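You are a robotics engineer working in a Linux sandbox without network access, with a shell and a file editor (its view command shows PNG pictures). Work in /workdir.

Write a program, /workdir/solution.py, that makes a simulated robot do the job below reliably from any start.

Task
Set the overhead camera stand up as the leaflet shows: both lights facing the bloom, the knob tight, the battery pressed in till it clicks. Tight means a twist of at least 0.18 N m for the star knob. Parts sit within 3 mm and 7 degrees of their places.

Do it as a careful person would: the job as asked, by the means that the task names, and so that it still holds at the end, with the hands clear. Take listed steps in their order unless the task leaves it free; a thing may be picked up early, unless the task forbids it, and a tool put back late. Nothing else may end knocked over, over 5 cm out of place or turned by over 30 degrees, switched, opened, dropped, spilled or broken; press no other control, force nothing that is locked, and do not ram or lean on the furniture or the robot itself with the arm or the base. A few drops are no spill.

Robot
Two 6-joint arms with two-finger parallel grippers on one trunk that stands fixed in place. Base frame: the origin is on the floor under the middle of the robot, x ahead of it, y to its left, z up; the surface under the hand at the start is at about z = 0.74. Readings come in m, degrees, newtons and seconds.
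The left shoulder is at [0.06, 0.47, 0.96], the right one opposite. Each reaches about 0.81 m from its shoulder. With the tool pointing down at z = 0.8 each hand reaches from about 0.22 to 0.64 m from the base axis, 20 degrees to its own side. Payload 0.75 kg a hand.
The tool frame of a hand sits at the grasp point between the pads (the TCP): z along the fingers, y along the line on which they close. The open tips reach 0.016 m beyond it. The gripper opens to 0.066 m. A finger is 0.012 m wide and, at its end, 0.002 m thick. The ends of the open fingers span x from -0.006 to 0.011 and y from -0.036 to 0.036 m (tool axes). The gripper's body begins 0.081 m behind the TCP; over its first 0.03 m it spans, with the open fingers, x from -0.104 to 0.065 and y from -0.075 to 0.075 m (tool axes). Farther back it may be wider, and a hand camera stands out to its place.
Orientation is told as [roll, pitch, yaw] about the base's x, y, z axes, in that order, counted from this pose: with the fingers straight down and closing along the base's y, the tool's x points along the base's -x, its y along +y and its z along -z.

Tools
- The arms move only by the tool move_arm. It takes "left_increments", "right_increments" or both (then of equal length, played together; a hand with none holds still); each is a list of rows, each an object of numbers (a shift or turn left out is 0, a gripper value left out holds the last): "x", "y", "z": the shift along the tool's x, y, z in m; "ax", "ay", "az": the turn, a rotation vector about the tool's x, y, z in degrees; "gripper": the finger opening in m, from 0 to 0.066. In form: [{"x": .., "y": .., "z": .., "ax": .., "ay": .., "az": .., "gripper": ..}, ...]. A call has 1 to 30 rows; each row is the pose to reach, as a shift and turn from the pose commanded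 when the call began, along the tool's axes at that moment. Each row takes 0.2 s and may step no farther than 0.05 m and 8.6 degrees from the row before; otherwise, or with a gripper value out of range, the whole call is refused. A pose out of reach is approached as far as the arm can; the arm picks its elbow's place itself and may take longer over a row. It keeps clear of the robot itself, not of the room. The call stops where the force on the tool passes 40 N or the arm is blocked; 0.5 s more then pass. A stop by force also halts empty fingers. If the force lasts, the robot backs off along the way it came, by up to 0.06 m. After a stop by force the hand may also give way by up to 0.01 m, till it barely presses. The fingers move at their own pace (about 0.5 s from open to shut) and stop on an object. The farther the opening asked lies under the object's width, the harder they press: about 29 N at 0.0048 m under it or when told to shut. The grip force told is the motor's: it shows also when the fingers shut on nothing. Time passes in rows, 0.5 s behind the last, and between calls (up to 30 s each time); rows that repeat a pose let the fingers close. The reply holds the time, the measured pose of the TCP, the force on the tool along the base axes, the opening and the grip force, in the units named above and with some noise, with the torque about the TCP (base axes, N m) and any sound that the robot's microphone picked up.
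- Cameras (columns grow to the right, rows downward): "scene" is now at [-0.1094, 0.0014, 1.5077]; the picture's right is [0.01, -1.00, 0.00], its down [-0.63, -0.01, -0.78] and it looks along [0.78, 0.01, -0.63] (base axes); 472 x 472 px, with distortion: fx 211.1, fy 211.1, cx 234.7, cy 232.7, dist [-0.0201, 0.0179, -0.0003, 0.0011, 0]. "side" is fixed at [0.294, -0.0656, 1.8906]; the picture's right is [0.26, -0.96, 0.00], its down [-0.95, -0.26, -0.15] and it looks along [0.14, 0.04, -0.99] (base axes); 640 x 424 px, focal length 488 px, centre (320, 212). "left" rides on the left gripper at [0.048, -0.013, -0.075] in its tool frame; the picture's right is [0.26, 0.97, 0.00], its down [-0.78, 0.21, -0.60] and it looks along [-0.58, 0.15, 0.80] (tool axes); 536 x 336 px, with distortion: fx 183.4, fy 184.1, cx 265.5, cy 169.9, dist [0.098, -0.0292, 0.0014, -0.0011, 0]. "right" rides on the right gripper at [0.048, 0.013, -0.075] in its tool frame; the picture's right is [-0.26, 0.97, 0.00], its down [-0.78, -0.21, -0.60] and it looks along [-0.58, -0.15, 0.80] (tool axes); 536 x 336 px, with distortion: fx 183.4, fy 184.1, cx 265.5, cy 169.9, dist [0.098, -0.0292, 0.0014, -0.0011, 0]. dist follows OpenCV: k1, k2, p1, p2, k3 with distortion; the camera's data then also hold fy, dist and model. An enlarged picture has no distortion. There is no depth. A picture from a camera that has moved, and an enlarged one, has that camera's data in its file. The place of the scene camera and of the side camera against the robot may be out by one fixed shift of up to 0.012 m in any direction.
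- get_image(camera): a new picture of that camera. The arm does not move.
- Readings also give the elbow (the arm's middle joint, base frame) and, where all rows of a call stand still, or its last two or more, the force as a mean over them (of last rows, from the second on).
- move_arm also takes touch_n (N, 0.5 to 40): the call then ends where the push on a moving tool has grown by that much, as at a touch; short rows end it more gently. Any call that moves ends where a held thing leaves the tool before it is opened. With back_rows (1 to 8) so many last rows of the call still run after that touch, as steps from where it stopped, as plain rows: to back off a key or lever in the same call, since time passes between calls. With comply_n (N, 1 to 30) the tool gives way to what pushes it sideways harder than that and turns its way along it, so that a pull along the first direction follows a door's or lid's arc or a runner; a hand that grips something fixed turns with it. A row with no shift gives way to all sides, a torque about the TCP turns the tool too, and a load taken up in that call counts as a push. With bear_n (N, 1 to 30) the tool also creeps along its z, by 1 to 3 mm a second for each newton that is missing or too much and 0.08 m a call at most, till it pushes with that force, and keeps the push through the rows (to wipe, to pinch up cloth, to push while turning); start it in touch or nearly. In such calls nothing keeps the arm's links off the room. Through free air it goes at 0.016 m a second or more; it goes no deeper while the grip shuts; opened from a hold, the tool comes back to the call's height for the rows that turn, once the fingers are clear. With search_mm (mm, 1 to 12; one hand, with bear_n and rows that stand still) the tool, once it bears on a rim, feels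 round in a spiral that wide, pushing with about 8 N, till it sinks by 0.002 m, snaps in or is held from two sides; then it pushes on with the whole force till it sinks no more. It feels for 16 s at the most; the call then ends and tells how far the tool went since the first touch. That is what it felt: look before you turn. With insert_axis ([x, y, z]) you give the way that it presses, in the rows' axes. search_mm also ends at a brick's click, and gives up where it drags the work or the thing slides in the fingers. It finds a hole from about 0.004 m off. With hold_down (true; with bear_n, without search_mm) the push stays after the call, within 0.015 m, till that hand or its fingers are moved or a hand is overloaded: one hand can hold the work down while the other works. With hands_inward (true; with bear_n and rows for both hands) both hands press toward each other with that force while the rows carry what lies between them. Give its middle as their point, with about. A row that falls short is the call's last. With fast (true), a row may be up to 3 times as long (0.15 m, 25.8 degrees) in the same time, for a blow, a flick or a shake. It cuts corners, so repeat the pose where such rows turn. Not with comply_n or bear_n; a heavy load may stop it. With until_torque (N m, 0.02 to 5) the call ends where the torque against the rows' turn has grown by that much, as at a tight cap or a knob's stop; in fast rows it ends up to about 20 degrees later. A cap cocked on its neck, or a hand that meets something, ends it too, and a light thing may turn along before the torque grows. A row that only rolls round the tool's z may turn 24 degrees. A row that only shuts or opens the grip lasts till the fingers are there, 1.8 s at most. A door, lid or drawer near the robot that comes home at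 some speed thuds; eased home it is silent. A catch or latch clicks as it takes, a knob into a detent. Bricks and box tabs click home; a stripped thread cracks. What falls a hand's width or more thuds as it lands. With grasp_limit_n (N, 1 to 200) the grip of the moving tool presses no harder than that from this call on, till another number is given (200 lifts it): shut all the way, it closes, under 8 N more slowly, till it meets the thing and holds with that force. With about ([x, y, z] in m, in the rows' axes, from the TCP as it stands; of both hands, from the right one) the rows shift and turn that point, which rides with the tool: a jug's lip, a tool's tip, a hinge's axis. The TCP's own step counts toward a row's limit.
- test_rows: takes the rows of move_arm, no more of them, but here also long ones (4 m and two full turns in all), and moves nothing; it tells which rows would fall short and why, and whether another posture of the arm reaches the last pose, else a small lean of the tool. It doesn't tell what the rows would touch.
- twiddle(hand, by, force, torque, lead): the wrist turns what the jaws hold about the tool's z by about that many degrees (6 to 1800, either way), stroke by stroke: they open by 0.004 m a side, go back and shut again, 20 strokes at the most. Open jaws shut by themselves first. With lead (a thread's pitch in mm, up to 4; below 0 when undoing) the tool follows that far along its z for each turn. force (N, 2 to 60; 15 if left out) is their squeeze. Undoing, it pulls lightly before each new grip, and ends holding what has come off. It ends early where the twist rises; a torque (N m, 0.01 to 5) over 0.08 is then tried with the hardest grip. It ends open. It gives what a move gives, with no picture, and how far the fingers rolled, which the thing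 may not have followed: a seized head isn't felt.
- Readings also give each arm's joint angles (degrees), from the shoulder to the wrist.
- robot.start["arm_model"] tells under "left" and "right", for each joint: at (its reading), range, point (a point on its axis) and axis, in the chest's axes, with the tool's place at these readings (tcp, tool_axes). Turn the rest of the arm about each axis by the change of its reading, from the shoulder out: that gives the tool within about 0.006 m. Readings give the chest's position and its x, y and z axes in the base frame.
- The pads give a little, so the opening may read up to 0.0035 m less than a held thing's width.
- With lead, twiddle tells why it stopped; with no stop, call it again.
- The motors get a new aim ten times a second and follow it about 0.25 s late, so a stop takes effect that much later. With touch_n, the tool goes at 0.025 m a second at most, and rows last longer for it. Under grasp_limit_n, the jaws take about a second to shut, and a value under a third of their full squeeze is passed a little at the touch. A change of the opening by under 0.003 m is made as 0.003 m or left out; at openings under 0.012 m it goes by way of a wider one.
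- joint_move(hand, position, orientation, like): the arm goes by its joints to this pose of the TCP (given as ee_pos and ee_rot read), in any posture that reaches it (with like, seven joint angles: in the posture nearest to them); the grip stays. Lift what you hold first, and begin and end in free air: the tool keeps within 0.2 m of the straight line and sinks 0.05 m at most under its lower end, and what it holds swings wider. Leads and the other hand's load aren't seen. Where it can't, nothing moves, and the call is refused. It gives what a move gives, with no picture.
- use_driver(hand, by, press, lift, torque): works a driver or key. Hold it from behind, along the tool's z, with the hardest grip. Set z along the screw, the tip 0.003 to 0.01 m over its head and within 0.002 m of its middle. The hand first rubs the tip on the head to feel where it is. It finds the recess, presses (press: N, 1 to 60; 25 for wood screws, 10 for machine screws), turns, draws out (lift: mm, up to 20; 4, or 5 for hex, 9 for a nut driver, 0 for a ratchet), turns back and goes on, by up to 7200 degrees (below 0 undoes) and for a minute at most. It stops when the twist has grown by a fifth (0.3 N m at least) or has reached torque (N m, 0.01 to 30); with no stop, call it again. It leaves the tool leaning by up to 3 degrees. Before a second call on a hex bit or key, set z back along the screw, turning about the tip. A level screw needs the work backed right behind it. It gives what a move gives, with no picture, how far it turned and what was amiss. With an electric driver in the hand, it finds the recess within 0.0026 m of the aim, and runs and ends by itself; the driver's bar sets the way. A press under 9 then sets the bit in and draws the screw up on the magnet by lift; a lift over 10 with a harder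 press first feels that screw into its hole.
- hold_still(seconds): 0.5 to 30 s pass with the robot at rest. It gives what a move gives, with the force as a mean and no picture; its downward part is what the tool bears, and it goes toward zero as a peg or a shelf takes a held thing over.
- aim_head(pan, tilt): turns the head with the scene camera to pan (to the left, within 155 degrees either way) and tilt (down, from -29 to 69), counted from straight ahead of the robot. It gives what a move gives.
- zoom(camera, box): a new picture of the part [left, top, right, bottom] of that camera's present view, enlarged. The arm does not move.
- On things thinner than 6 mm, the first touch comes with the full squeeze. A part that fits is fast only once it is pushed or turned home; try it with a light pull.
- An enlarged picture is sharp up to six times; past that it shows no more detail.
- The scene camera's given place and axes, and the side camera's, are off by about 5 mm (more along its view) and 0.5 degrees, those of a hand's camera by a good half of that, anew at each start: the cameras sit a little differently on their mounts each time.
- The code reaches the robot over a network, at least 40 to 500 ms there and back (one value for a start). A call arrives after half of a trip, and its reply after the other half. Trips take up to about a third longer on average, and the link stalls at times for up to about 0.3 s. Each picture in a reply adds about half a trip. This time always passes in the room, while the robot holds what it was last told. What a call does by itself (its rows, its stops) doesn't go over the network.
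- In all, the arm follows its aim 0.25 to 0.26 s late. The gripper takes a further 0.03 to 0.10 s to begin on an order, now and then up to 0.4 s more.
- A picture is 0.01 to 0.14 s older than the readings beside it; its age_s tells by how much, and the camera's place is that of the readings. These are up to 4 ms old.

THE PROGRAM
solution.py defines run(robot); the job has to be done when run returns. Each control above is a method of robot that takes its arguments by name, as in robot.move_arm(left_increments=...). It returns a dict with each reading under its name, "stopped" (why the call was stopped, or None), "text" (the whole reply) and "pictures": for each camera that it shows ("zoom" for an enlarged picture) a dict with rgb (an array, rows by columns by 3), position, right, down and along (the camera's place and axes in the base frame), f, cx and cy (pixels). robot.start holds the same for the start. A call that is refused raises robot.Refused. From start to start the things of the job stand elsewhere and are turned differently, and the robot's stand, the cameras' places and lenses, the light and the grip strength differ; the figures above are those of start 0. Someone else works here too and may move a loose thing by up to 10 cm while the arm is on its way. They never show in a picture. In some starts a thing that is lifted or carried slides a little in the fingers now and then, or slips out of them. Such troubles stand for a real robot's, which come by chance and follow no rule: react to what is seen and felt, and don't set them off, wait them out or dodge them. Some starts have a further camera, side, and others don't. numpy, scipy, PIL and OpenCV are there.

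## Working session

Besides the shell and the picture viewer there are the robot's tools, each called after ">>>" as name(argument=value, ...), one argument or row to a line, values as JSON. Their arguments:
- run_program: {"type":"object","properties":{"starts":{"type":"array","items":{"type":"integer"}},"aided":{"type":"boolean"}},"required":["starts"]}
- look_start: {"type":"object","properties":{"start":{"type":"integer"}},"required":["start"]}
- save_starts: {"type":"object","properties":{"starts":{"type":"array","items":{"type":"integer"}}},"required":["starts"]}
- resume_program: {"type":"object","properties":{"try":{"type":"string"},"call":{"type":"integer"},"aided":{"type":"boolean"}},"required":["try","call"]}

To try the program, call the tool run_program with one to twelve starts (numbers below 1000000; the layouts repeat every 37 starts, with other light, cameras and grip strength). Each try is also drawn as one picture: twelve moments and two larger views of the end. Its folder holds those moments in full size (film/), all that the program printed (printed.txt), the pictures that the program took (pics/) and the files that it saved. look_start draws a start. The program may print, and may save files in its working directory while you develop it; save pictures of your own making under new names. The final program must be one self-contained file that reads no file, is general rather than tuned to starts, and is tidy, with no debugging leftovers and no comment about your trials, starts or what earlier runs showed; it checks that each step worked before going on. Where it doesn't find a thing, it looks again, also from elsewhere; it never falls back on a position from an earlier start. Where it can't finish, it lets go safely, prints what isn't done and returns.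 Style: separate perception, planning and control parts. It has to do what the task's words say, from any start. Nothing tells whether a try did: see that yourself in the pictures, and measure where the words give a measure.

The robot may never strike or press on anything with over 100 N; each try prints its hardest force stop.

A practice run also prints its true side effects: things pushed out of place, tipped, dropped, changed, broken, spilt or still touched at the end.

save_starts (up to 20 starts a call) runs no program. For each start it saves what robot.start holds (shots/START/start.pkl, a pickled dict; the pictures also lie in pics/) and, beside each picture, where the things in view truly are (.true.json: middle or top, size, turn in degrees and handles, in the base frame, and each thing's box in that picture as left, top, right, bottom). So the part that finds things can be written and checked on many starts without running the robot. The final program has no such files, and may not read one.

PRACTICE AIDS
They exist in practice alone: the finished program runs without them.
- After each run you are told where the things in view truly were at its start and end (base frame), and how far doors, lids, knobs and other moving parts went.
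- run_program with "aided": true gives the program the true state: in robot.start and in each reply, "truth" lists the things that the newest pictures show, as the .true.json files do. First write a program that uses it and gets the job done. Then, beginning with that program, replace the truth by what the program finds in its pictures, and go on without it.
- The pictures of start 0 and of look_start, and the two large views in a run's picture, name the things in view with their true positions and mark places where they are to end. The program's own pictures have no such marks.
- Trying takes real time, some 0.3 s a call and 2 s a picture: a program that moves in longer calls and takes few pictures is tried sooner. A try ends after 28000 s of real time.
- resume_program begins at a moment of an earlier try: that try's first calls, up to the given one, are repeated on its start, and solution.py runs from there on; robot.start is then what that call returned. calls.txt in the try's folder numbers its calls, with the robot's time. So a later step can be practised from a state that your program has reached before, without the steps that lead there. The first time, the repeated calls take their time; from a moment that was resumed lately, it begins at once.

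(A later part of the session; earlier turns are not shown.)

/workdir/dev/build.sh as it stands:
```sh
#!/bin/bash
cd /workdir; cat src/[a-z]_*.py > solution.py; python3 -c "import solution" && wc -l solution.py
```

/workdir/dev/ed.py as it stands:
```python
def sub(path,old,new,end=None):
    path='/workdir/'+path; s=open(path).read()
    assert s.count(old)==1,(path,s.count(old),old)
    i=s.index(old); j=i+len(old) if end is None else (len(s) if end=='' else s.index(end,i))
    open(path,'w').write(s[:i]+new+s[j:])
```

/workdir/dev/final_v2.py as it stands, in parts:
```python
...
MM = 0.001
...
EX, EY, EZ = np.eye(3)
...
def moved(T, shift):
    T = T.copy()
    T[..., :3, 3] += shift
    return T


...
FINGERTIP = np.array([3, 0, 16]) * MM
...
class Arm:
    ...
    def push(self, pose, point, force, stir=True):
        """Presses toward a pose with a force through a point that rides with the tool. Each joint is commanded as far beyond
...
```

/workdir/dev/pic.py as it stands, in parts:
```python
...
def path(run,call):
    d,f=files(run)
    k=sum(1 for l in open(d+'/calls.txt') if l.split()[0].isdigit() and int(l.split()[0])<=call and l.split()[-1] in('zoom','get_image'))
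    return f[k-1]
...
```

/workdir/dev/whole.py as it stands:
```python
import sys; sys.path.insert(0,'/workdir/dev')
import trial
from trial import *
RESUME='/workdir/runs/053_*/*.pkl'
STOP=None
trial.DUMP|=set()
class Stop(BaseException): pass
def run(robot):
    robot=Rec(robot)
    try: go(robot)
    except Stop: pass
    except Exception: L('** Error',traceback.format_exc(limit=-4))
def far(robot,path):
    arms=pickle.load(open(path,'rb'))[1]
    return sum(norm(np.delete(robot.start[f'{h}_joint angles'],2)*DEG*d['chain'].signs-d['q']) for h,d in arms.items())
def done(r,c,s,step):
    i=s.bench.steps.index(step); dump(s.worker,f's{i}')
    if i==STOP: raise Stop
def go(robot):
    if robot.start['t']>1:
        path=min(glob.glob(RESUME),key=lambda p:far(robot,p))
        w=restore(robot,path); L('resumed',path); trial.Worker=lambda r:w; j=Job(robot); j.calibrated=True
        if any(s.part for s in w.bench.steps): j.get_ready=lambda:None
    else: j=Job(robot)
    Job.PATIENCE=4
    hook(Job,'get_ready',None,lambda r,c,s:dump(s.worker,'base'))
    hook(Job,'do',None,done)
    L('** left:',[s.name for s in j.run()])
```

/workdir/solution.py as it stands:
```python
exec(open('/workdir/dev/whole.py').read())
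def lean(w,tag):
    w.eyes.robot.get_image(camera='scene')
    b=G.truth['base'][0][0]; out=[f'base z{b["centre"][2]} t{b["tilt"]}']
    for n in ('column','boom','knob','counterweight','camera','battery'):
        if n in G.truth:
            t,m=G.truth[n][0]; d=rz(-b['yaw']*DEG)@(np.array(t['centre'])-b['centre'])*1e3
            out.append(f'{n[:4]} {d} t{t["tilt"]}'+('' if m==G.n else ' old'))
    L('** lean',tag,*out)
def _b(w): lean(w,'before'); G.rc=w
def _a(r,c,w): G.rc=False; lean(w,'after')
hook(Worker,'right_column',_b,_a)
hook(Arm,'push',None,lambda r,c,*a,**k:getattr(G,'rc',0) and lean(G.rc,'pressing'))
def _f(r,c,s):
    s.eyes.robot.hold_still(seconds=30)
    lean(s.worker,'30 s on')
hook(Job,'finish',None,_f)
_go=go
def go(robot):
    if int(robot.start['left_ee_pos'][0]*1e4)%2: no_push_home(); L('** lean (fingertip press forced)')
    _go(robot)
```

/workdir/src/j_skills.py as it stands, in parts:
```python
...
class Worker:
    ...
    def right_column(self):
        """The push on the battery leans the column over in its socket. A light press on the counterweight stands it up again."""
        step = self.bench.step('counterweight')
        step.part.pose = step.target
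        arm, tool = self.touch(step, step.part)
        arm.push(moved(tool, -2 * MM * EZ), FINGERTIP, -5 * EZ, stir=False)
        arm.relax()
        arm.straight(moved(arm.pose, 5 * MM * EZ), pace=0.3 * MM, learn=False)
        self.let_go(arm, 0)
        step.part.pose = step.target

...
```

>>> run_program(
  starts=[324,325,327,330,335,336,338,339],
  aided=true,
)

```text
start 324: the program ran to its end; ended at 1728 s after 865 calls; force stops 0; side effects: none; picture: runs/065_start324/film.png
truly, at the start (base frame, m): camera stand base middle [0.478, 0.019, 0.762], turned -177.0 degrees; turntable plinth middle [0.305, 0.265, 0.768], turned -90.0 degrees; sample bloom middle [0.305, 0.35, 0.769], turned -90.0 degrees; mini panel light middle [0.501, -0.362, 0.766], turned -92.0 degrees; mini panel light middle [0.313, -0.459, 0.748], turned -153.0 degrees; square column middle [0.485, 0.3, 0.845], turned -90.0 degrees; boom arm middle [0.377, 0.457, 0.772], turned -88.0 degrees; counterweight middle [0.543, 0.365, 0.768], turned -101.0 degrees; cube camera middle [0.407, -0.455, 0.763], turned -105.0 degrees; microphone middle [0.276, -0.193, 0.75], turned 19.0 degrees; star knob middle [0.385, 0.345, 0.771], turned -90.0 degrees; camera battery middle [0.45, -0.342, 0.765], turned -66.0 degrees; camera gear board middle [0.445, -0.257, 0.753], turned -91.0 degrees; stand parts board middle [0.405, 0.34, 0.764], turned -90.0 degrees
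truly, at the end (base frame, m): camera stand base middle [0.353, 0.034, 0.762], turned -24.0 degrees; turntable plinth middle [0.336, -0.002, 0.76], turned -45.0 degrees; sample bloom middle [0.336, -0.002, 0.781], turned -59.0 degrees; mini panel light middle [0.423, -0.041, 0.799], turned 157.0 degrees; mini panel light middle [0.249, 0.035, 0.799], turned -24.0 degrees; square column middle [0.378, 0.093, 0.837], turned -114.0 degrees; boom arm middle [0.367, 0.067, 0.914], turned -24.0 degrees; counterweight middle [0.401, 0.144, 0.923], turned -133.0 degrees; cube camera middle [0.335, -0.004, 0.92], turned -24.0 degrees; microphone middle [0.356, 0.044, 0.93], turned 91.0 degrees; star knob middle [0.378, 0.092, 0.925], turned -14.0 degrees; camera battery middle [0.334, -0.005, 0.942], turned 156.0 degrees

start 325: the program ran to its end; ended at 1821 s after 947 calls; force stops 0; side effects: none; picture: runs/065_start325/film.png
truly, at the start (base frame, m): camera stand base middle [0.464, -0.067, 0.762], turned 18.0 degrees; turntable plinth middle [0.305, 0.165, 0.768], turned -90.0 degrees; sample bloom middle [0.305, 0.25, 0.769], turned -90.0 degrees; mini panel light middle [0.475, -0.34, 0.791], turned -90.0 degrees; mini panel light middle [0.508, -0.624, 0.763], turned 142.0 degrees; square column middle [0.485, 0.2, 0.845], turned -90.0 degrees; boom arm middle [0.403, 0.32, 0.772], turned -90.0 degrees; counterweight middle [0.358, 0.389, 0.75], turned -152.0 degrees; cube camera middle [0.34, -0.345, 0.767], turned -90.0 degrees; microphone middle [0.411, -0.556, 0.751], turned -46.0 degrees; star knob middle [0.541, 0.164, 0.771], turned -174.0 degrees; camera battery middle [0.308, -0.566, 0.747], turned 1.0 degrees; camera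 gear board middle [0.405, -0.4, 0.753], turned -90.0 degrees; stand parts board middle [0.405, 0.24, 0.764], turned -90.0 degrees; camera stand leaflet middle [0.761, -0.328, 0.873], turned -99.0 degrees; blue linen napkin middle [0.577, -0.66, 0.76], its own corners [[0.561, -0.663, 0.741], [0.506, -0.72, 0.741], [0.592, -0.692, 0.786], [0.693, -0.637, 0.741]], 16% lying open
truly, at the end (base frame, m): camera stand base middle [0.347, -0.022, 0.762], turned -2.0 degrees; turntable plinth middle [0.345, -0.062, 0.76], turned -158.0 degrees; sample bloom middle [0.344, -0.062, 0.781], turned 16.0 degrees; mini panel light middle [0.44, -0.066, 0.799], turned 177.0 degrees; mini panel light middle [0.25, -0.059, 0.799], turned -2.0 degrees; square column middle [0.35, 0.042, 0.837], turned -3.0 degrees; boom arm middle [0.348, 0.014, 0.914], turned -3.0 degrees; counterweight middle [0.352, 0.098, 0.922], turned -124.0 degrees; cube camera middle [0.344, -0.064, 0.92], turned -3.0 degrees; microphone middle [0.346, -0.011, 0.931], turned 75.0 degrees; star knob middle [0.35, 0.042, 0.925], turned -111.0 degrees; camera battery middle [0.344, -0.064, 0.943], turned 177.0 degrees

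start 327: the program ran to its end; ended at 1595 s after 898 calls; force stops 0; side effects: none; picture: runs/065_start327/film.png
truly, at the start (base frame, m): camera stand base middle [0.518, -0.011, 0.762], turned 33.0 degrees; turntable plinth middle [0.352, 0.226, 0.768], turned -89.0 degrees; sample bloom middle [0.35, 0.311, 0.769], turned -89.0 degrees; mini panel light middle [0.347, -0.339, 0.781], turned 136.0 degrees; mini panel light middle [0.405, -0.269, 0.774], turned 32.0 degrees; square column middle [0.531, 0.263, 0.845], turned -89.0 degrees; boom arm middle [0.425, 0.387, 0.772], turned -93.0 degrees; counterweight middle [0.427, 0.227, 0.768], turned -89.0 degrees; cube camera middle [0.499, -0.465, 0.764], turned -70.0 degrees; microphone middle [0.35, -0.482, 0.751], turned -97.0 degrees; star knob middle [0.41, 0.304, 0.771], turned 10.0 degrees; camera battery middle [0.381, -0.283, 0.765], turned 132.0 degrees; camera gear board middle [0.462, -0.319, 0.753], turned -87.0 degrees; stand parts board middle [0.45, 0.302, 0.764], turned -89.0 degrees; blue linen napkin middle [0.627, -0.61, 0.76], its own corners [[0.614, -0.612, 0.741], [0.555, -0.666, 0.741], [0.644, -0.642, 0.787], [0.743, -0.587, 0.741]], 16% lying open; camera stand leaflet middle [0.812, -0.292, 0.873], turned -93.0 degrees
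truly, at the end (base frame, m): camera stand base middle [0.356, -0.031, 0.762], turned -6.0 degrees; turntable plinth middle [0.352, -0.07, 0.76], turned 178.0 degrees; sample bloom middle [0.352, -0.07, 0.781], turned 25.0 degrees; mini panel light middle [0.446, -0.08, 0.799], turned 174.0 degrees; mini panel light middle [0.258, -0.06, 0.799], turned -6.0 degrees; square column middle [0.363, 0.033, 0.837], turned -6.0 degrees; boom arm middle [0.36, 0.005, 0.914], turned -6.0 degrees; counterweight middle [0.369, 0.088, 0.923], turned -108.0 degrees; cube camera middle [0.35, -0.073, 0.919], turned -6.0 degrees; microphone middle [0.357, -0.019, 0.93], turned 28.0 degrees; star knob middle [0.363, 0.032, 0.925], turned 69.0 degrees; camera battery middle [0.35, -0.073, 0.942], turned 174.0 degrees

start 330: the program ran to its end; ended at 1658 s after 823 calls; force stops 0; side effects: none; picture: runs/065_start330/film.png
truly, at the start (base frame, m): camera stand base middle [0.508, -0.004, 0.762], turned -18.0 degrees; turntable plinth middle [0.356, 0.218, 0.768], turned -82.0 degrees; sample bloom middle [0.345, 0.302, 0.769], turned -82.0 degrees; mini panel light middle [0.555, -0.248, 0.791], turned -87.0 degrees; mini panel light middle [0.292, -0.251, 0.748], turned -82.0 degrees; square column middle [0.53, 0.277, 0.845], turned -82.0 degrees; boom arm middle [0.432, 0.385, 0.772], turned -82.0 degrees; counterweight middle [0.418, 0.444, 0.75], turned -4.0 degrees; cube camera middle [0.331, -0.507, 0.763], turned -85.0 degrees; microphone middle [0.506, -0.476, 0.75], turned 95.0 degrees; star knob middle [0.462, 0.213, 0.771], turned -132.0 degrees; camera battery middle [0.585, -0.456, 0.754], turned -169.0 degrees; camera gear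 board middle [0.489, -0.311, 0.753], turned -87.0 degrees; camera stand leaflet middle [0.777, -0.315, 0.873], turned -90.0 degrees; stand parts board middle [0.446, 0.306, 0.764], turned -82.0 degrees
truly, at the end (base frame, m): camera stand base middle [0.369, -0.01, 0.762], turned -10.0 degrees; turntable plinth middle [0.362, -0.049, 0.76], turned -150.0 degrees; sample bloom middle [0.361, -0.048, 0.781], turned 7.0 degrees; mini panel light middle [0.455, -0.066, 0.799], turned 170.0 degrees; mini panel light middle [0.268, -0.033, 0.799], turned -10.0 degrees; square column middle [0.379, 0.054, 0.837], turned -10.0 degrees; boom arm middle [0.375, 0.026, 0.914], turned -10.0 degrees; counterweight middle [0.389, 0.108, 0.923], turned 25.0 degrees; cube camera middle [0.36, -0.051, 0.92], turned -9.0 degrees; microphone middle [0.37, 0.001, 0.93], turned 77.0 degrees; star knob middle [0.379, 0.053, 0.925], turned -61.0 degrees; camera battery middle [0.36, -0.051, 0.942], turned 172.0 degrees

start 335: the program ran to its end; ended at 1624 s after 920 calls; force stops 0; side effects: none; picture: runs/065_start335/film.png
truly, at the start (base frame, m): camera stand base middle [0.484, 0.099, 0.762], turned 172.0 degrees; turntable plinth middle [0.303, 0.358, 0.768], turned -89.0 degrees; sample bloom middle [0.302, 0.443, 0.769], turned -89.0 degrees; mini panel light middle [0.368, -0.44, 0.748], turned -42.0 degrees; mini panel light middle [0.475, -0.31, 0.791], turned -90.0 degrees; square column middle [0.483, 0.395, 0.845], turned -89.0 degrees; boom arm middle [0.399, 0.514, 0.772], turned -89.0 degrees; counterweight middle [0.37, 0.324, 0.768], turned -166.0 degrees; cube camera middle [0.34, -0.195, 0.767], turned -90.0 degrees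; microphone middle [0.409, -0.42, 0.751], turned 33.0 degrees; star knob middle [0.466, 0.333, 0.771], turned 149.0 degrees; camera battery middle [0.298, -0.169, 0.765], turned -109.0 degrees; camera gear board middle [0.405, -0.25, 0.753], turned -90.0 degrees; stand parts board middle [0.402, 0.434, 0.764], turned -89.0 degrees
truly, at the end (base frame, m): camera stand base middle [0.368, 0.027, 0.762], turned -25.0 degrees; turntable plinth middle [0.351, -0.009, 0.76], turned -25.0 degrees; sample bloom middle [0.351, -0.008, 0.781], turned -68.0 degrees; mini panel light middle [0.264, 0.03, 0.799], turned -25.0 degrees; mini panel light middle [0.438, -0.049, 0.799], turned 155.0 degrees; square column middle [0.394, 0.086, 0.837], turned 65.0 degrees; boom arm middle [0.382, 0.06, 0.914], turned -25.0 degrees; counterweight middle [0.418, 0.136, 0.922], turned 178.0 degrees; cube camera middle [0.349, -0.011, 0.92], turned -25.0 degrees; microphone middle [0.372, 0.038, 0.931], turned 38.0 degrees; star knob middle [0.394, 0.085, 0.925], turned -145.0 degrees; camera battery middle [0.349, -0.011, 0.943], turned 155.0 degrees; stand parts board middle [0.402, 0.434, 0.764], turned -89.0 degrees

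start 336: the program ran to its end; ended at 1785 s after 820 calls; force stops 0; side effects: none; picture: runs/065_start336/film.png
truly, at the start (base frame, m): camera stand base middle [0.459, 0.068, 0.762], turned 28.0 degrees; turntable plinth middle [0.353, 0.366, 0.768], turned -94.0 degrees; sample bloom middle [0.358, 0.45, 0.769], turned -94.0 degrees; mini panel light middle [0.552, -0.181, 0.791], turned -100.0 degrees; mini panel light middle [0.478, -0.355, 0.766], turned 85.0 degrees; square column middle [0.535, 0.389, 0.845], turned -94.0 degrees; boom arm middle [0.46, 0.514, 0.772], turned -94.0 degrees; counterweight middle [0.457, 0.446, 0.768], turned -35.0 degrees; cube camera middle [0.317, -0.383, 0.763], turned 38.0 degrees; microphone middle [0.388, -0.413, 0.75], turned -52.0 degrees; star knob middle [0.538, 0.324, 0.771], turned 169.0 degrees; camera battery middle [0.325, -0.144, 0.754], turned 127.0 degrees; camera gear board middle [0.472, -0.227, 0.753], turned -100.0 degrees; stand parts board middle [0.457, 0.434, 0.764], turned -94.0 degrees
truly, at the end (base frame, m): camera stand base middle [0.371, 0.002, 0.762], turned -14.0 degrees; turntable plinth middle [0.362, -0.036, 0.76], turned 13.0 degrees; sample bloom middle [0.362, -0.036, 0.781], turned 108.0 degrees; mini panel light middle [0.454, -0.059, 0.799], turned 166.0 degrees; mini panel light middle [0.27, -0.015, 0.799], turned -14.0 degrees; square column middle [0.386, 0.064, 0.837], turned -104.0 degrees; boom arm middle [0.379, 0.038, 0.914], turned -15.0 degrees; counterweight middle [0.4, 0.118, 0.922], turned -66.0 degrees; cube camera middle [0.358, -0.037, 0.92], turned 165.0 degrees; microphone middle [0.372, 0.014, 0.931], turned 85.0 degrees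; star knob middle [0.386, 0.064, 0.925], turned -125.0 degrees; camera battery middle [0.358, -0.038, 0.943], turned -16.0 degrees

start 338: the program ran to its end; ended at 1998 s after 1019 calls; force stops 0; side effects: none; picture: runs/065_start338/film.png
truly, at the start (base frame, m): camera stand base middle [0.444, -0.032, 0.762], turned -22.0 degrees; turntable plinth middle [0.355, 0.215, 0.768], turned -90.0 degrees; sample bloom middle [0.355, 0.3, 0.769], turned -90.0 degrees; mini panel light middle [0.377, -0.466, 0.748], turned 20.0 degrees; mini panel light middle [0.429, -0.553, 0.748], turned 40.0 degrees; square column middle [0.535, 0.25, 0.845], turned -90.0 degrees; boom arm middle [0.452, 0.37, 0.772], turned -90.0 degrees; counterweight middle [0.422, 0.27, 0.768], turned 141.0 degrees; cube camera middle [0.505, -0.482, 0.763], turned -81.0 degrees; microphone middle [0.562, -0.486, 0.75], turned 122.0 degrees; star knob middle [0.413, 0.439, 0.753], turned -9.0 degrees; camera battery middle [0.326, -0.337, 0.765], turned 158.0 degrees; camera gear board middle [0.425, -0.314, 0.753], turned -94.0 degrees; stand parts board middle [0.455, 0.29, 0.764], turned -90.0 degrees
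truly, at the end (base frame, m): camera stand base middle [0.36, -0.017, 0.762], turned -11.0 degrees; turntable plinth middle [0.352, -0.056, 0.76], turned -170.0 degrees; sample bloom middle [0.352, -0.056, 0.781], turned -5.0 degrees; mini panel light middle [0.259, -0.039, 0.799], turned -11.0 degrees; mini panel light middle [0.445, -0.074, 0.799], turned 169.0 degrees; square column middle [0.371, 0.046, 0.837], turned -101.0 degrees; boom arm middle [0.366, 0.019, 0.914], turned -11.0 degrees; counterweight middle [0.382, 0.101, 0.922], turned 159.0 degrees; cube camera middle [0.352, -0.057, 0.92], turned -10.0 degrees; microphone middle [0.361, -0.005, 0.931], turned 55.0 degrees; star knob middle [0.371, 0.045, 0.925], turned 70.0 degrees; camera battery middle [0.352, -0.058, 0.943], turned 170.0 degrees

start 339: the program ran to its end; ended at 1734 s after 894 calls; force stops 0; side effects: none; picture: runs/065_start339/film.png
truly, at the start (base frame, m): camera stand base middle [0.554, 0.052, 0.762], turned 102.0 degrees; turntable plinth middle [0.364, 0.359, 0.768], turned -85.0 degrees; sample bloom middle [0.356, 0.444, 0.769], turned -85.0 degrees; mini panel light middle [0.609, -0.381, 0.748], turned 174.0 degrees; mini panel light middle [0.335, -0.164, 0.766], turned 110.0 degrees; square column middle [0.54, 0.41, 0.845], turned -85.0 degrees; boom arm middle [0.374, 0.573, 0.768], turned 119.0 degrees; counterweight middle [0.632, 0.344, 0.757], turned -91.0 degrees; cube camera middle [0.306, -0.29, 0.763], turned 16.0 degrees; microphone middle [0.43, -0.376, 0.75], turned 82.0 degrees; star knob middle [0.493, 0.344, 0.771], turned 64.0 degrees; camera battery middle [0.304, -0.356, 0.747], turned 125.0 degrees; camera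 gear board middle [0.467, -0.225, 0.753], turned -88.0 degrees
truly, at the end (base frame, m): camera stand base middle [0.361, -0.013, 0.762], turned -6.0 degrees; turntable plinth middle [0.357, -0.052, 0.76], turned 94.0 degrees; sample bloom middle [0.356, -0.052, 0.781], turned -21.0 degrees; mini panel light middle [0.262, -0.043, 0.799], turned -6.0 degrees; mini panel light middle [0.451, -0.063, 0.799], turned 174.0 degrees; square column middle [0.368, 0.051, 0.837], turned -97.0 degrees; boom arm middle [0.365, 0.023, 0.914], turned -7.0 degrees; counterweight middle [0.376, 0.106, 0.922], turned -119.0 degrees; cube camera middle [0.354, -0.054, 0.92], turned -8.0 degrees; microphone middle [0.362, -0.001, 0.931], turned 78.0 degrees; star knob middle [0.368, 0.05, 0.925], turned 122.0 degrees; camera battery middle [0.354, -0.054, 0.943], turned -8.0 degrees
```

```bash
cd /workdir && cp dev/final_v2.py solution.py && for d in runs/065_*; do echo $d; grep -h "\*\* lean\|Setback\|heard" $d/log.txt | sed 's/\*\* lean//; s/base z0.76. t.//; s/colu.*knob/knob/; s/ batt \[.*//' | cut -c1-150 | grep -v " before \| after "; grep -h -A3 "touch counterweight" $d/log.txt | grep "refit watch" | cut -c1-150 | sed 's/d\[.*\] \[err/[err/'; done
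```

```text
runs/065_start324
   0    0s  (fingertip press forced)
 724  844s ** Setback: the battery is not where it was.
 790  948s   ! heard: snap
 850 1047s  pressing  knob [ -1.2  64.1 163. ] t0 coun [ -1.3 120.9 160. ] t0 came [ -1.4 -41.1 158. ] t0
 865 1070s  30 s on  knob [ -0.8  63.2 163. ] t1 coun [ -0.9 120.  161. ] t1 came [ -1. -42. 158.] t1
 844 1040s    refit watch 0.88 | counterweight s0.91 n93 [err [-3.2  1.9  4.1] tilt 2/1]
 846 1042s    refit watch 0.75 | counterweight s0.90 n86 [err [-3.4  2.1  3.4] tilt 1/1]
runs/065_start325
   0    0s  (fingertip press forced)
 857 1005s   ! heard: snap
 914 1084s  pressing  knob [  1.8  64.1 163. ] t0 coun [  1.8 120.1 160. ] t0 came [  0.4 -41.  158. ] t0
 947 1134s  30 s on  knob [  0.8  64.1 163. ] t0 coun [  0.8 120.1 160. ] t0 came [ -1.5 -42.1 158. ] t0
 908 1079s    refit watch 1.20 | counterweight s0.93 n91 [err [2.8 0.9 3.4] tilt 1/1]
 910 1080s    refit watch 0.89 | counterweight s0.94 n89 [err [2.5 1.2 3.1] tilt 1/1]
runs/065_start327
 799  821s   ! heard: snap
 864  917s  pressing  knob [  1.3  64.5 163. ] t0 coun [  1.4 120.8 160. ] t0 came [  0.3 -41.2 158. ] t0
 898  974s  30 s on  knob [  0.4  63.4 163. ] t1 coun [  0.5 119.7 161. ] t1 came [ -1.6 -42.4 157. ] t1
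 858  912s    refit watch 1.21 | counterweight s0.92 n92 [err [-3.6  4.   3.5] tilt 1/1]
 860  914s    refit watch 1.02 | counterweight s0.95 n87 [err [-3.9  4.3  3.8] tilt 1/1]
runs/065_start330
 738  883s   ! heard: snap
 798  973s  pressing  knob [ -0.3  64.9 163. ] t0 coun [  0.  120.8 160. ] t0 came [ -0.1 -39.6 158. ] t0
 823 1010s  30 s on  knob [ -1.1  63.8 163. ] t1 coun [ -0.8 119.7 161. ] t1 came [ -1.7 -41.9 158. ] t1
 792  967s    refit watch 1.19 | counterweight s0.90 n92 [err [ 4.8 -0.7  2.8] tilt 1/1]
 794  968s    refit watch 0.82 | counterweight s0.90 n97 [err [ 4.8 -0.4  2.4] tilt 1/1]
runs/065_start335
   0    0s  (fingertip press forced)
 176  285s ** Setback: the base is not where it was.
 844  986s   ! heard: snap
 905 1079s  pressing  knob [  0.9  64.4 163. ] t1 coun [  1.5 119.9 160. ] t1 came [  0.7 -41.6 158. ] t1
 920 1099s  30 s on  knob [ -0.9  63.6 163. ] t0 coun [ -0.8 119.9 160. ] t0 came [ -1.2 -42.5 158. ] t0
 899 1073s    refit watch 0.89 | counterweight s0.91 n93 [err [-2.3  1.3  3.7] tilt 1/1]
 901 1074s    refit watch 0.54 | counterweight s0.86 n97 [err [-2.   1.4  3.6] tilt 2/1]
runs/065_start336
   0    0s  (fingertip press forced)
 527  661s ** Setback: the counterweight is not where it was.
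 727  929s   ! heard: snap
 795 1027s  pressing  knob [  0.5  64.  163. ] t0 coun [  1.  119.8 160. ] t0 came [ -2.2 -40.7 158. ] t0
 820 1067s  30 s on  knob [ -0.4  63.8 163. ] t0 coun [  0.1 119.6 160. ] t0 came [ -3.2 -41.  158. ] t0
 789 1021s    refit watch 1.23 | counterweight s0.92 n91 [err [4.8 4.  3.4] tilt 1/1]
 791 1022s    refit watch 0.89 | counterweight s0.94 n91 [err [4.9 3.9 3.6] tilt 1/1]
runs/065_start338
   0    0s  (fingertip press forced)
 154  268s ** Setback: the plinth or its place does not show.
 730  828s ** Setback: the left arm stopped in row 5 (left hand): the held thing left the tool; the commanded pose is now the measured one.
 752  872s ** Setback: the counterweight is not where it was.
 931 1139s   ! heard: snap
 986 1193s  pressing  knob [  0.7  64.3 163. ] t1 coun [  0.9 121.4 160. ] t1 came [  1.7 -40.4 159. ] t1
1019 1223s  30 s on  knob [ -1.  63. 163.] t0 coun [ -0.9 120.  160. ] t0 came [ -0.2 -40.8 158. ] t0
 980 1189s    refit watch 1.20 | counterweight s0.92 n91 [err [1.3 2.1 2.8] tilt 1/1]
 982 1190s    refit watch 0.86 | counterweight s0.89 n98 [err [1.4 2.2 2.9] tilt 1/1]
runs/065_start339
 804  966s   ! heard: snap
 864 1053s  pressing  knob [  2.4  63.6 163. ] t1 coun [  3.5 120.  160. ] t179 came [ -0.7 -41.3 158. ] t1
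 894 1099s  30 s on  knob [  0.4  63.4 163. ] t0 coun [  2.5 119.9 160. ] t180 came [ -2.7 -41.5 158. ] t0
 858 1046s    refit watch 1.20 | counterweight s0.93 n91 [err [-0.7  0.1  3. ] tilt 1/179]
 860 1048s    refit watch 0.88 | counterweight s0.91 n92 [err [-0.8  0.   3. ] tilt 1/179]
```

```bash
cd /workdir && python3 - <<'E'
import sys; sys.path.insert(0,'dev')
from ed import sub
sub('src/j_skills.py',"arm.push(moved(tool, -2 * MM * EZ), FINGERTIP, -5 * EZ, stir=False)","arm.push(moved(tool, -5 * MM * EZ), FINGERTIP, -8 * EZ, stir=False)")
E
dev/build.sh && python3 dev/unused.py | head -1 && cp solution.py dev/final_v3.py && md5sum solution.py && diff dev/final_v2.py solution.py
```

```text
2885 solution.py
longest 138 0
cc626dac2312b81d9f2b471f8e170c6d  solution.py
995a996,998
>     def step(self, name):
>         return next(step for step in self.steps if step.name == name)
> 
2585a2589,2597
>     def touch(self, step, mark):
>         """Lays the shut fingertips on top of a fitted part, watching a mark on the way; gives the arm and its tool's pose."""
>         up, top = step.target[:3, 2], apply(inv(mark.pose) @ step.target, step.kind.shape.high[2] * EZ)
>         arm, tool = plan_touch(self.room, step.part, apply(mark.pose, top) + 10 * MM * up, -8 * MM * up)
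>         self.approach(arm, mark, inv(mark.pose) @ tool, 0)
>         tool, arm.clicked = moved(arm.pose, apply(mark.pose, top) - apply(arm.pose, FINGERTIP)), False
>         arm.straight(tool, pace=2 * MM, learn=False)
>         return arm, tool
> 
2587,2593c2599,2602
<         """Presses a part that sits on its catch with the shut fingertips, till it clicks or is seen to be home."""
<         part, down, top = step.part, -step.target[:3, 2], step.kind.shape.high[2] * EZ
<         arm, tool = plan_touch(self.room, part, apply(step.target, top + 10 * MM * EZ), 12 * MM * down)
<         self.approach(arm, step.parent, inv(step.parent.pose) @ tool, 0)
<         home, arm.clicked = moved(arm.pose, apply(step.target, top) - apply(arm.pose, FINGERTIP)), False
<         arm.straight(home, pace=2 * MM, learn=False)
<         arm.push_till_click(home, FINGERTIP, down)
---
>         """Presses a part that sits on its catch with the fingertips, till it clicks or is seen to be home."""
>         part, down = step.part, -step.target[:3, 2]
>         arm, tool = self.touch(step, step.parent)
>         arm.push_till_click(tool, FINGERTIP, down)
2600a2610,2620
>     def right_column(self):
>         """The push on the battery leans the column over in its socket. A light press on the counterweight stands it up again."""
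>         step = self.bench.step('counterweight')
>         step.part.pose = step.target
>         arm, tool = self.touch(step, step.part)
>         arm.push(moved(tool, -5 * MM * EZ), FINGERTIP, -8 * EZ, stir=False)
>         arm.relax()
>         arm.straight(moved(arm.pose, 5 * MM * EZ), pace=0.3 * MM, learn=False)
>         self.let_go(arm, 0)
>         step.part.pose = step.target
> 
2680,2681c2700,2703
<         if self.persist(self.get_ready) and self.assemble() and self.persist(self.review):
<             self.assemble()
---
>         if self.persist(self.get_ready) and self.assemble():
>             self.persist(self.worker.right_column)
>             if self.persist(self.review):
>                 self.assemble()
2853c2875
<             boom = next(other for other in self.bench.steps if other.name == 'boom')
---
>             boom = self.bench.step('boom')
```

>>> run_program(
  starts=[340,341,342,343,344,345,346,347],
)

```text
start 340: the program ran to its end; ended at 1735 s after 926 calls; force stops 0; side effects: none; picture: runs/066_start340/film.png
truly, at the start (base frame, m): camera stand base middle [0.452, 0.024, 0.762], turned -83.0 degrees; turntable plinth middle [0.363, 0.284, 0.768], turned -85.0 degrees; sample bloom middle [0.356, 0.368, 0.769], turned -85.0 degrees; mini panel light middle [0.379, -0.451, 0.748], turned -5.0 degrees; mini panel light middle [0.503, -0.456, 0.748], turned -35.0 degrees; square column middle [0.54, 0.333, 0.845], turned -85.0 degrees; boom arm middle [0.425, 0.479, 0.772], turned -67.0 degrees; counterweight middle [0.618, 0.305, 0.759], turned -56.0 degrees; cube camera middle [0.437, -0.224, 0.767], turned -79.0 degrees; microphone middle [0.319, -0.373, 0.75], turned 2.0 degrees; star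 knob middle [0.59, 0.393, 0.771], turned -75.0 degrees; camera battery middle [0.496, -0.36, 0.765], turned 109.0 degrees; camera gear board middle [0.511, -0.266, 0.753], turned -79.0 degrees; blue linen napkin middle [0.627, -0.56, 0.76], its own corners [[0.614, -0.562, 0.741], [0.555, -0.616, 0.741], [0.644, -0.592, 0.787], [0.743, -0.537, 0.741]], 16% lying open; camera stand leaflet middle [0.81, -0.237, 0.873], turned -98.0 degrees; stand parts board middle [0.457, 0.367, 0.764], turned -85.0 degrees
truly, at the end (base frame, m): camera stand base middle [0.391, 0.029, 0.762], turned -32.0 degrees; turntable plinth middle [0.369, -0.005, 0.76], turned -125.0 degrees; sample bloom middle [0.369, -0.005, 0.781], turned -46.0 degrees; mini panel light middle [0.29, 0.044, 0.799], turned -31.0 degrees; mini panel light middle [0.451, -0.055, 0.799], turned 148.0 degrees; square column middle [0.425, 0.083, 0.837], turned 57.0 degrees; boom arm middle [0.41, 0.06, 0.914], turned -33.0 degrees; counterweight middle [0.456, 0.131, 0.922], turned -150.0 degrees; cube camera middle [0.368, -0.006, 0.92], turned -33.0 degrees; microphone middle [0.396, 0.039, 0.931], turned 169.0 degrees; star knob middle [0.425, 0.083, 0.925], turned -24.0 degrees; camera battery middle [0.368, -0.006, 0.943], turned 147.0 degrees
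The stand is set up.

start 341: the program ran to its end; ended at 2118 s after 1010 calls; force stops 0; side effects: none; picture: runs/066_start341/film.png
truly, at the start (base frame, m): camera stand base middle [0.526, -0.049, 0.762], turned 174.0 degrees; turntable plinth middle [0.371, 0.171, 0.768], turned -78.0 degrees; sample bloom middle [0.354, 0.254, 0.769], turned -78.0 degrees; mini panel light middle [0.447, -0.608, 0.748], turned 86.0 degrees; mini panel light middle [0.494, -0.64, 0.758], turned 8.0 degrees; square column middle [0.541, 0.241, 0.845], turned -78.0 degrees; boom arm middle [0.436, 0.342, 0.772], turned -78.0 degrees; counterweight middle [0.46, 0.218, 0.768], turned -25.0 degrees; cube camera middle [0.31, -0.373, 0.765], turned -157.0 degrees; microphone middle [0.502, -0.536, 0.75], turned -109.0 degrees; star knob middle [0.454, 0.281, 0.771], turned 127.0 degrees; camera battery middle [0.372, -0.477, 0.765], turned 14.0 degrees; camera gear board middle [0.455, -0.4, 0.753], turned -90.0 degrees; stand parts board middle [0.454, 0.264, 0.764], turned -78.0 degrees; blue linen napkin middle [0.626, -0.661, 0.76], its own corners [[0.611, -0.664, 0.741], [0.555, -0.718, 0.74], [0.643, -0.692, 0.787], [0.743, -0.637, 0.741]], 16% lying open
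truly, at the end (base frame, m): camera stand base middle [0.357, -0.014, 0.762], turned -11.0 degrees; turntable plinth middle [0.349, -0.054, 0.76], turned -135.0 degrees; sample bloom middle [0.349, -0.054, 0.781], turned -132.0 degrees; mini panel light middle [0.441, -0.072, 0.799], turned 169.0 degrees; mini panel light middle [0.256, -0.034, 0.799], turned -11.0 degrees; square column middle [0.369, 0.049, 0.837], turned -102.0 degrees; boom arm middle [0.363, 0.022, 0.914], turned -12.0 degrees; counterweight middle [0.381, 0.105, 0.922], turned -39.0 degrees; cube camera middle [0.347, -0.053, 0.921], turned 168.0 degrees; microphone middle [0.357, -0.002, 0.931], turned 102.0 degrees; star knob middle [0.369, 0.049, 0.925], turned 178.0 degrees; camera battery middle [0.347, -0.053, 0.943], turned 169.0 degrees
The stand is set up.

start 342: the program ran to its end; ended at 2193 s after 1084 calls; force stops 0; side effects: none; picture: runs/066_start342/film.png
truly, at the start (base frame, m): camera stand base middle [0.409, 0.079, 0.762], turned 176.0 degrees; turntable plinth middle [0.31, 0.321, 0.768], turned -88.0 degrees; sample bloom middle [0.307, 0.406, 0.769], turned -88.0 degrees; mini panel light middle [0.505, -0.169, 0.791], turned -88.0 degrees; mini panel light middle [0.44, -0.415, 0.748], turned 143.0 degrees; square column middle [0.489, 0.363, 0.845], turned -88.0 degrees; boom arm middle [0.402, 0.48, 0.772], turned -88.0 degrees; counterweight middle [0.441, 0.295, 0.768], turned -40.0 degrees; cube camera middle [0.334, -0.414, 0.763], turned 174.0 degrees; microphone middle [0.39, -0.123, 0.769], turned -89.0 degrees; star knob middle [0.409, 0.541, 0.753], turned 109.0 degrees; camera battery middle [0.494, -0.332, 0.765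], turned 39.0 degrees; stand parts board middle [0.407, 0.4, 0.764], turned -88.0 degrees; camera gear board middle [0.437, -0.232, 0.753], turned -88.0 degrees
truly, at the end (base frame, m): camera stand base middle [0.364, 0.03, 0.762], turned -25.0 degrees; turntable plinth middle [0.347, -0.006, 0.76], turned -28.0 degrees; sample bloom middle [0.347, -0.006, 0.781], turned -20.0 degrees; mini panel light middle [0.434, -0.047, 0.799], turned 155.0 degrees; mini panel light middle [0.262, 0.034, 0.799], turned -25.0 degrees; square column middle [0.392, 0.088, 0.837], turned -115.0 degrees; boom arm middle [0.38, 0.064, 0.914], turned -26.0 degrees; counterweight middle [0.416, 0.139, 0.922], turned -56.0 degrees; cube camera middle [0.345, -0.006, 0.92], turned -26.0 degrees; microphone middle [0.369, 0.041, 0.931], turned -54.0 degrees; star knob middle [0.392, 0.088, 0.925], turned 102.0 degrees; camera battery middle [0.345, -0.006, 0.943], turned 155.0 degrees; stand parts board middle [0.407, 0.4, 0.764], turned -88.0 degrees
Setback: the base is not where it was.
Setback: the column is not in its place.
The stand is set up.

start 343: the program ran to its end; ended at 2196 s after 996 calls; force stops 0; side effects: none; picture: runs/066_start343/film.png
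truly, at the start (base frame, m): camera stand base middle [0.527, -0.025, 0.762], turned -17.0 degrees; turntable plinth middle [0.358, 0.274, 0.768], turned -87.0 degrees; sample bloom middle [0.354, 0.359, 0.769], turned -87.0 degrees; mini panel light middle [0.432, -0.241, 0.766], turned -68.0 degrees; mini panel light middle [0.559, -0.466, 0.748], turned 27.0 degrees; square column middle [0.536, 0.318, 0.845], turned -87.0 degrees; boom arm middle [0.383, 0.496, 0.762], turned -87.0 degrees; counterweight middle [0.611, 0.328, 0.759], turned -5.0 degrees; cube camera middle [0.297, -0.32, 0.758], turned -38.0 degrees; microphone middle [0.504, -0.473, 0.754], turned -82.0 degrees; star knob middle [0.412, 0.349, 0.771], turned 67.0 degrees; camera battery middle [0.356, -0.421, 0.765], turned 146.0 degrees; camera gear board middle [0.473, -0.311, 0.753], turned -85.0 degrees
truly, at the end (base frame, m): camera stand base middle [0.368, -0.005, 0.762], turned -8.0 degrees; turntable plinth middle [0.362, -0.045, 0.76], turned -28.0 degrees; sample bloom middle [0.362, -0.045, 0.781], turned -9.0 degrees; mini panel light middle [0.268, -0.032, 0.799], turned -8.0 degrees; mini panel light middle [0.456, -0.058, 0.799], turned 172.0 degrees; square column middle [0.377, 0.058, 0.837], turned -8.0 degrees; boom arm middle [0.372, 0.03, 0.914], turned -9.0 degrees; counterweight middle [0.385, 0.113, 0.923], turned -56.0 degrees; cube camera middle [0.36, -0.046, 0.919], turned 172.0 degrees; microphone middle [0.368, 0.005, 0.93], turned 70.0 degrees; star knob middle [0.376, 0.057, 0.925], turned 121.0 degrees; camera battery middle [0.36, -0.047, 0.942], turned 172.0 degrees
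Setback: the battery is not where it was.
The stand is set up.

start 344: the program ran to its end; ended at 1614 s after 849 calls; force stops 0; side effects: none; picture: runs/066_start344/film.png
truly, at the start (base frame, m): camera stand base middle [0.461, 0.03, 0.762], turned -60.0 degrees; turntable plinth middle [0.305, 0.265, 0.768], turned -90.0 degrees; sample bloom middle [0.305, 0.35, 0.769], turned -90.0 degrees; mini panel light middle [0.494, -0.225, 0.791], turned -91.0 degrees; mini panel light middle [0.275, -0.101, 0.748], turned 164.0 degrees; square column middle [0.485, 0.3, 0.845], turned -90.0 degrees; boom arm middle [0.402, 0.42, 0.772], turned -90.0 degrees; counterweight middle [0.384, 0.489, 0.75], turned 15.0 degrees; cube camera middle [0.291, -0.427, 0.764], turned -118.0 degrees; microphone middle [0.531, -0.426, 0.77], turned -128.0 degrees; star knob middle [0.491, 0.236, 0.771], turned -94.0 degrees; camera battery middle [0.308, -0.228, 0.765], turned -108.0 degrees; camera gear board middle [0.423, -0.284, 0.753], turned -91.0 degrees; stand parts board middle [0.405, 0.34, 0.764], turned -90.0 degrees
truly, at the end (base frame, m): camera stand base middle [0.353, -0.016, 0.762], turned -7.0 degrees; turntable plinth middle [0.348, -0.055, 0.76], turned 18.0 degrees; sample bloom middle [0.348, -0.055, 0.781], turned -10.0 degrees; mini panel light middle [0.443, -0.067, 0.799], turned 173.0 degrees; mini panel light middle [0.254, -0.045, 0.799], turned -6.0 degrees; square column middle [0.361, 0.048, 0.837], turned -97.0 degrees; boom arm middle [0.357, 0.02, 0.914], turned -8.0 degrees; counterweight middle [0.368, 0.103, 0.923], turned -104.0 degrees; cube camera middle [0.346, -0.057, 0.92], turned -8.0 degrees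; microphone middle [0.353, -0.005, 0.931], turned -162.0 degrees; star knob middle [0.361, 0.047, 0.925], turned -57.0 degrees; camera battery middle [0.346, -0.058, 0.942], turned 173.0 degrees
The stand is set up.

start 345: the program ran to its end; ended at 1879 s after 978 calls; force stops 0; side effects: none; picture: runs/066_start345/film.png
truly, at the start (base frame, m): camera stand base middle [0.476, -0.019, 0.762], turned 100.0 degrees; turntable plinth middle [0.358, 0.239, 0.768], turned -81.0 degrees; sample bloom middle [0.345, 0.323, 0.769], turned -81.0 degrees; mini panel light middle [0.529, -0.564, 0.748], turned -56.0 degrees; mini panel light middle [0.559, -0.548, 0.757], turned 76.0 degrees; square column middle [0.53, 0.301, 0.845], turned -81.0 degrees; boom arm middle [0.388, 0.458, 0.768], turned -99.0 degrees; counterweight middle [0.418, 0.292, 0.768], turned 87.0 degrees; cube camera middle [0.313, -0.493, 0.763], turned 85.0 degrees; microphone middle [0.413, -0.5, 0.75], turned 142.0 degrees; star knob middle [0.559, 0.242, 0.771], turned 148.0 degrees; camera battery middle [0.346, -0.277, 0.765], turned -153.0 degrees; camera gear board middle [0.455, -0.35, 0.753], turned -90.0 degrees; stand parts board middle [0.445, 0.328, 0.764], turned -81.0 degrees
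truly, at the end (base frame, m): camera stand base middle [0.381, -0.01, 0.762], turned -10.0 degrees; turntable plinth middle [0.374, -0.049, 0.76], turned -166.0 degrees; sample bloom middle [0.374, -0.049, 0.781], turned 8.0 degrees; mini panel light middle [0.468, -0.066, 0.799], turned 170.0 degrees; mini panel light middle [0.28, -0.034, 0.799], turned -9.0 degrees; square column middle [0.391, 0.053, 0.837], turned -10.0 degrees; boom arm middle [0.386, 0.026, 0.914], turned -10.0 degrees; counterweight middle [0.401, 0.108, 0.922], turned 58.0 degrees; cube camera middle [0.373, -0.051, 0.92], turned -10.0 degrees; microphone middle [0.383, 0.002, 0.931], turned 70.0 degrees; star knob middle [0.391, 0.053, 0.925], turned 179.0 degrees; camera battery middle [0.373, -0.051, 0.943], turned 170.0 degrees
The stand is set up.

start 346: the program ran to its end; ended at 2016 s after 879 calls; force stops 0; side effects: none; picture: runs/066_start346/film.png
truly, at the start (base frame, m): camera stand base middle [0.523, -0.087, 0.762], turned 108.0 degrees; turntable plinth middle [0.401, 0.236, 0.768], turned -84.0 degrees; sample bloom middle [0.392, 0.32, 0.769], turned -84.0 degrees; mini panel light middle [0.575, -0.34, 0.791], turned -90.0 degrees; mini panel light middle [0.579, -0.57, 0.748], turned 5.0 degrees; square column middle [0.576, 0.288, 0.845], turned -84.0 degrees; boom arm middle [0.441, 0.454, 0.768], turned -65.0 degrees; counterweight middle [0.471, 0.29, 0.768], turned 133.0 degrees; cube camera middle [0.475, -0.567, 0.763], turned -6.0 degrees; microphone middle [0.355, -0.473, 0.75], turned -179.0 degrees; star knob middle [0.685, 0.382, 0.753], turned 168.0 degrees; camera battery middle [0.479, -0.504, 0.765], turned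 -51.0 degrees; camera gear board middle [0.505, -0.4, 0.753], turned -90.0 degrees
truly, at the end (base frame, m): camera stand base middle [0.378, -0.01, 0.761], turned -2.0 degrees; turntable plinth middle [0.377, -0.051, 0.759], turned -157.0 degrees; sample bloom middle [0.376, -0.051, 0.78], turned 161.0 degrees; mini panel light middle [0.471, -0.054, 0.799], turned 178.0 degrees; mini panel light middle [0.281, -0.047, 0.797], turned -3.0 degrees; square column middle [0.38, 0.055, 0.836], turned -93.0 degrees; boom arm middle [0.377, 0.027, 0.913], turned -3.0 degrees; counterweight middle [0.381, 0.111, 0.921], turned 108.0 degrees; cube camera middle [0.374, -0.051, 0.919], turned -3.0 degrees; microphone middle [0.375, 0.002, 0.93], turned 64.0 degrees; star knob middle [0.378, 0.054, 0.924], turned -172.0 degrees; camera battery middle [0.374, -0.051, 0.942], turned 177.0 degrees
The stand is set up.

start 347: the program ran to its end; ended at 1665 s after 897 calls; force stops 0; side effects: none; picture: runs/066_start347/film.png
truly, at the start (base frame, m): camera stand base middle [0.517, -0.066, 0.762], turned 8.0 degrees; turntable plinth middle [0.403, 0.235, 0.768], turned -86.0 degrees; sample bloom middle [0.397, 0.32, 0.769], turned -86.0 degrees; mini panel light middle [0.622, -0.328, 0.791], turned -90.0 degrees; mini panel light middle [0.614, -0.561, 0.748], turned 122.0 degrees; square column middle [0.58, 0.284, 0.845], turned -86.0 degrees; boom arm middle [0.421, 0.441, 0.77], turned -76.0 degrees; counterweight middle [0.666, 0.289, 0.757], turned -82.0 degrees; cube camera middle [0.502, -0.544, 0.763], turned 143.0 degrees; microphone middle [0.413, -0.515, 0.75], turned -151.0 degrees; star knob middle [0.552, 0.217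, 0.771], turned -25.0 degrees; camera battery middle [0.582, -0.446, 0.765], turned 25.0 degrees; stand parts board middle [0.497, 0.318, 0.764], turned -86.0 degrees; camera gear board middle [0.552, -0.388, 0.753], turned -90.0 degrees
truly, at the end (base frame, m): camera stand base middle [0.391, -0.004, 0.761], turned -4.0 degrees; turntable plinth middle [0.388, -0.044, 0.759], turned -55.0 degrees; sample bloom middle [0.388, -0.044, 0.78], turned 157.0 degrees; mini panel light middle [0.483, -0.051, 0.799], turned 176.0 degrees; mini panel light middle [0.293, -0.037, 0.797], turned -5.0 degrees; square column middle [0.395, 0.06, 0.836], turned -5.0 degrees; boom arm middle [0.393, 0.033, 0.913], turned -5.0 degrees; counterweight middle [0.4, 0.115, 0.921], turned -27.0 degrees; cube camera middle [0.386, -0.045, 0.919], turned 175.0 degrees; microphone middle [0.39, 0.008, 0.93], turned 43.0 degrees; star knob middle [0.395, 0.06, 0.924], turned 71.0 degrees; camera battery middle [0.386, -0.045, 0.942], turned 175.0 degrees
The stand is set up.
```

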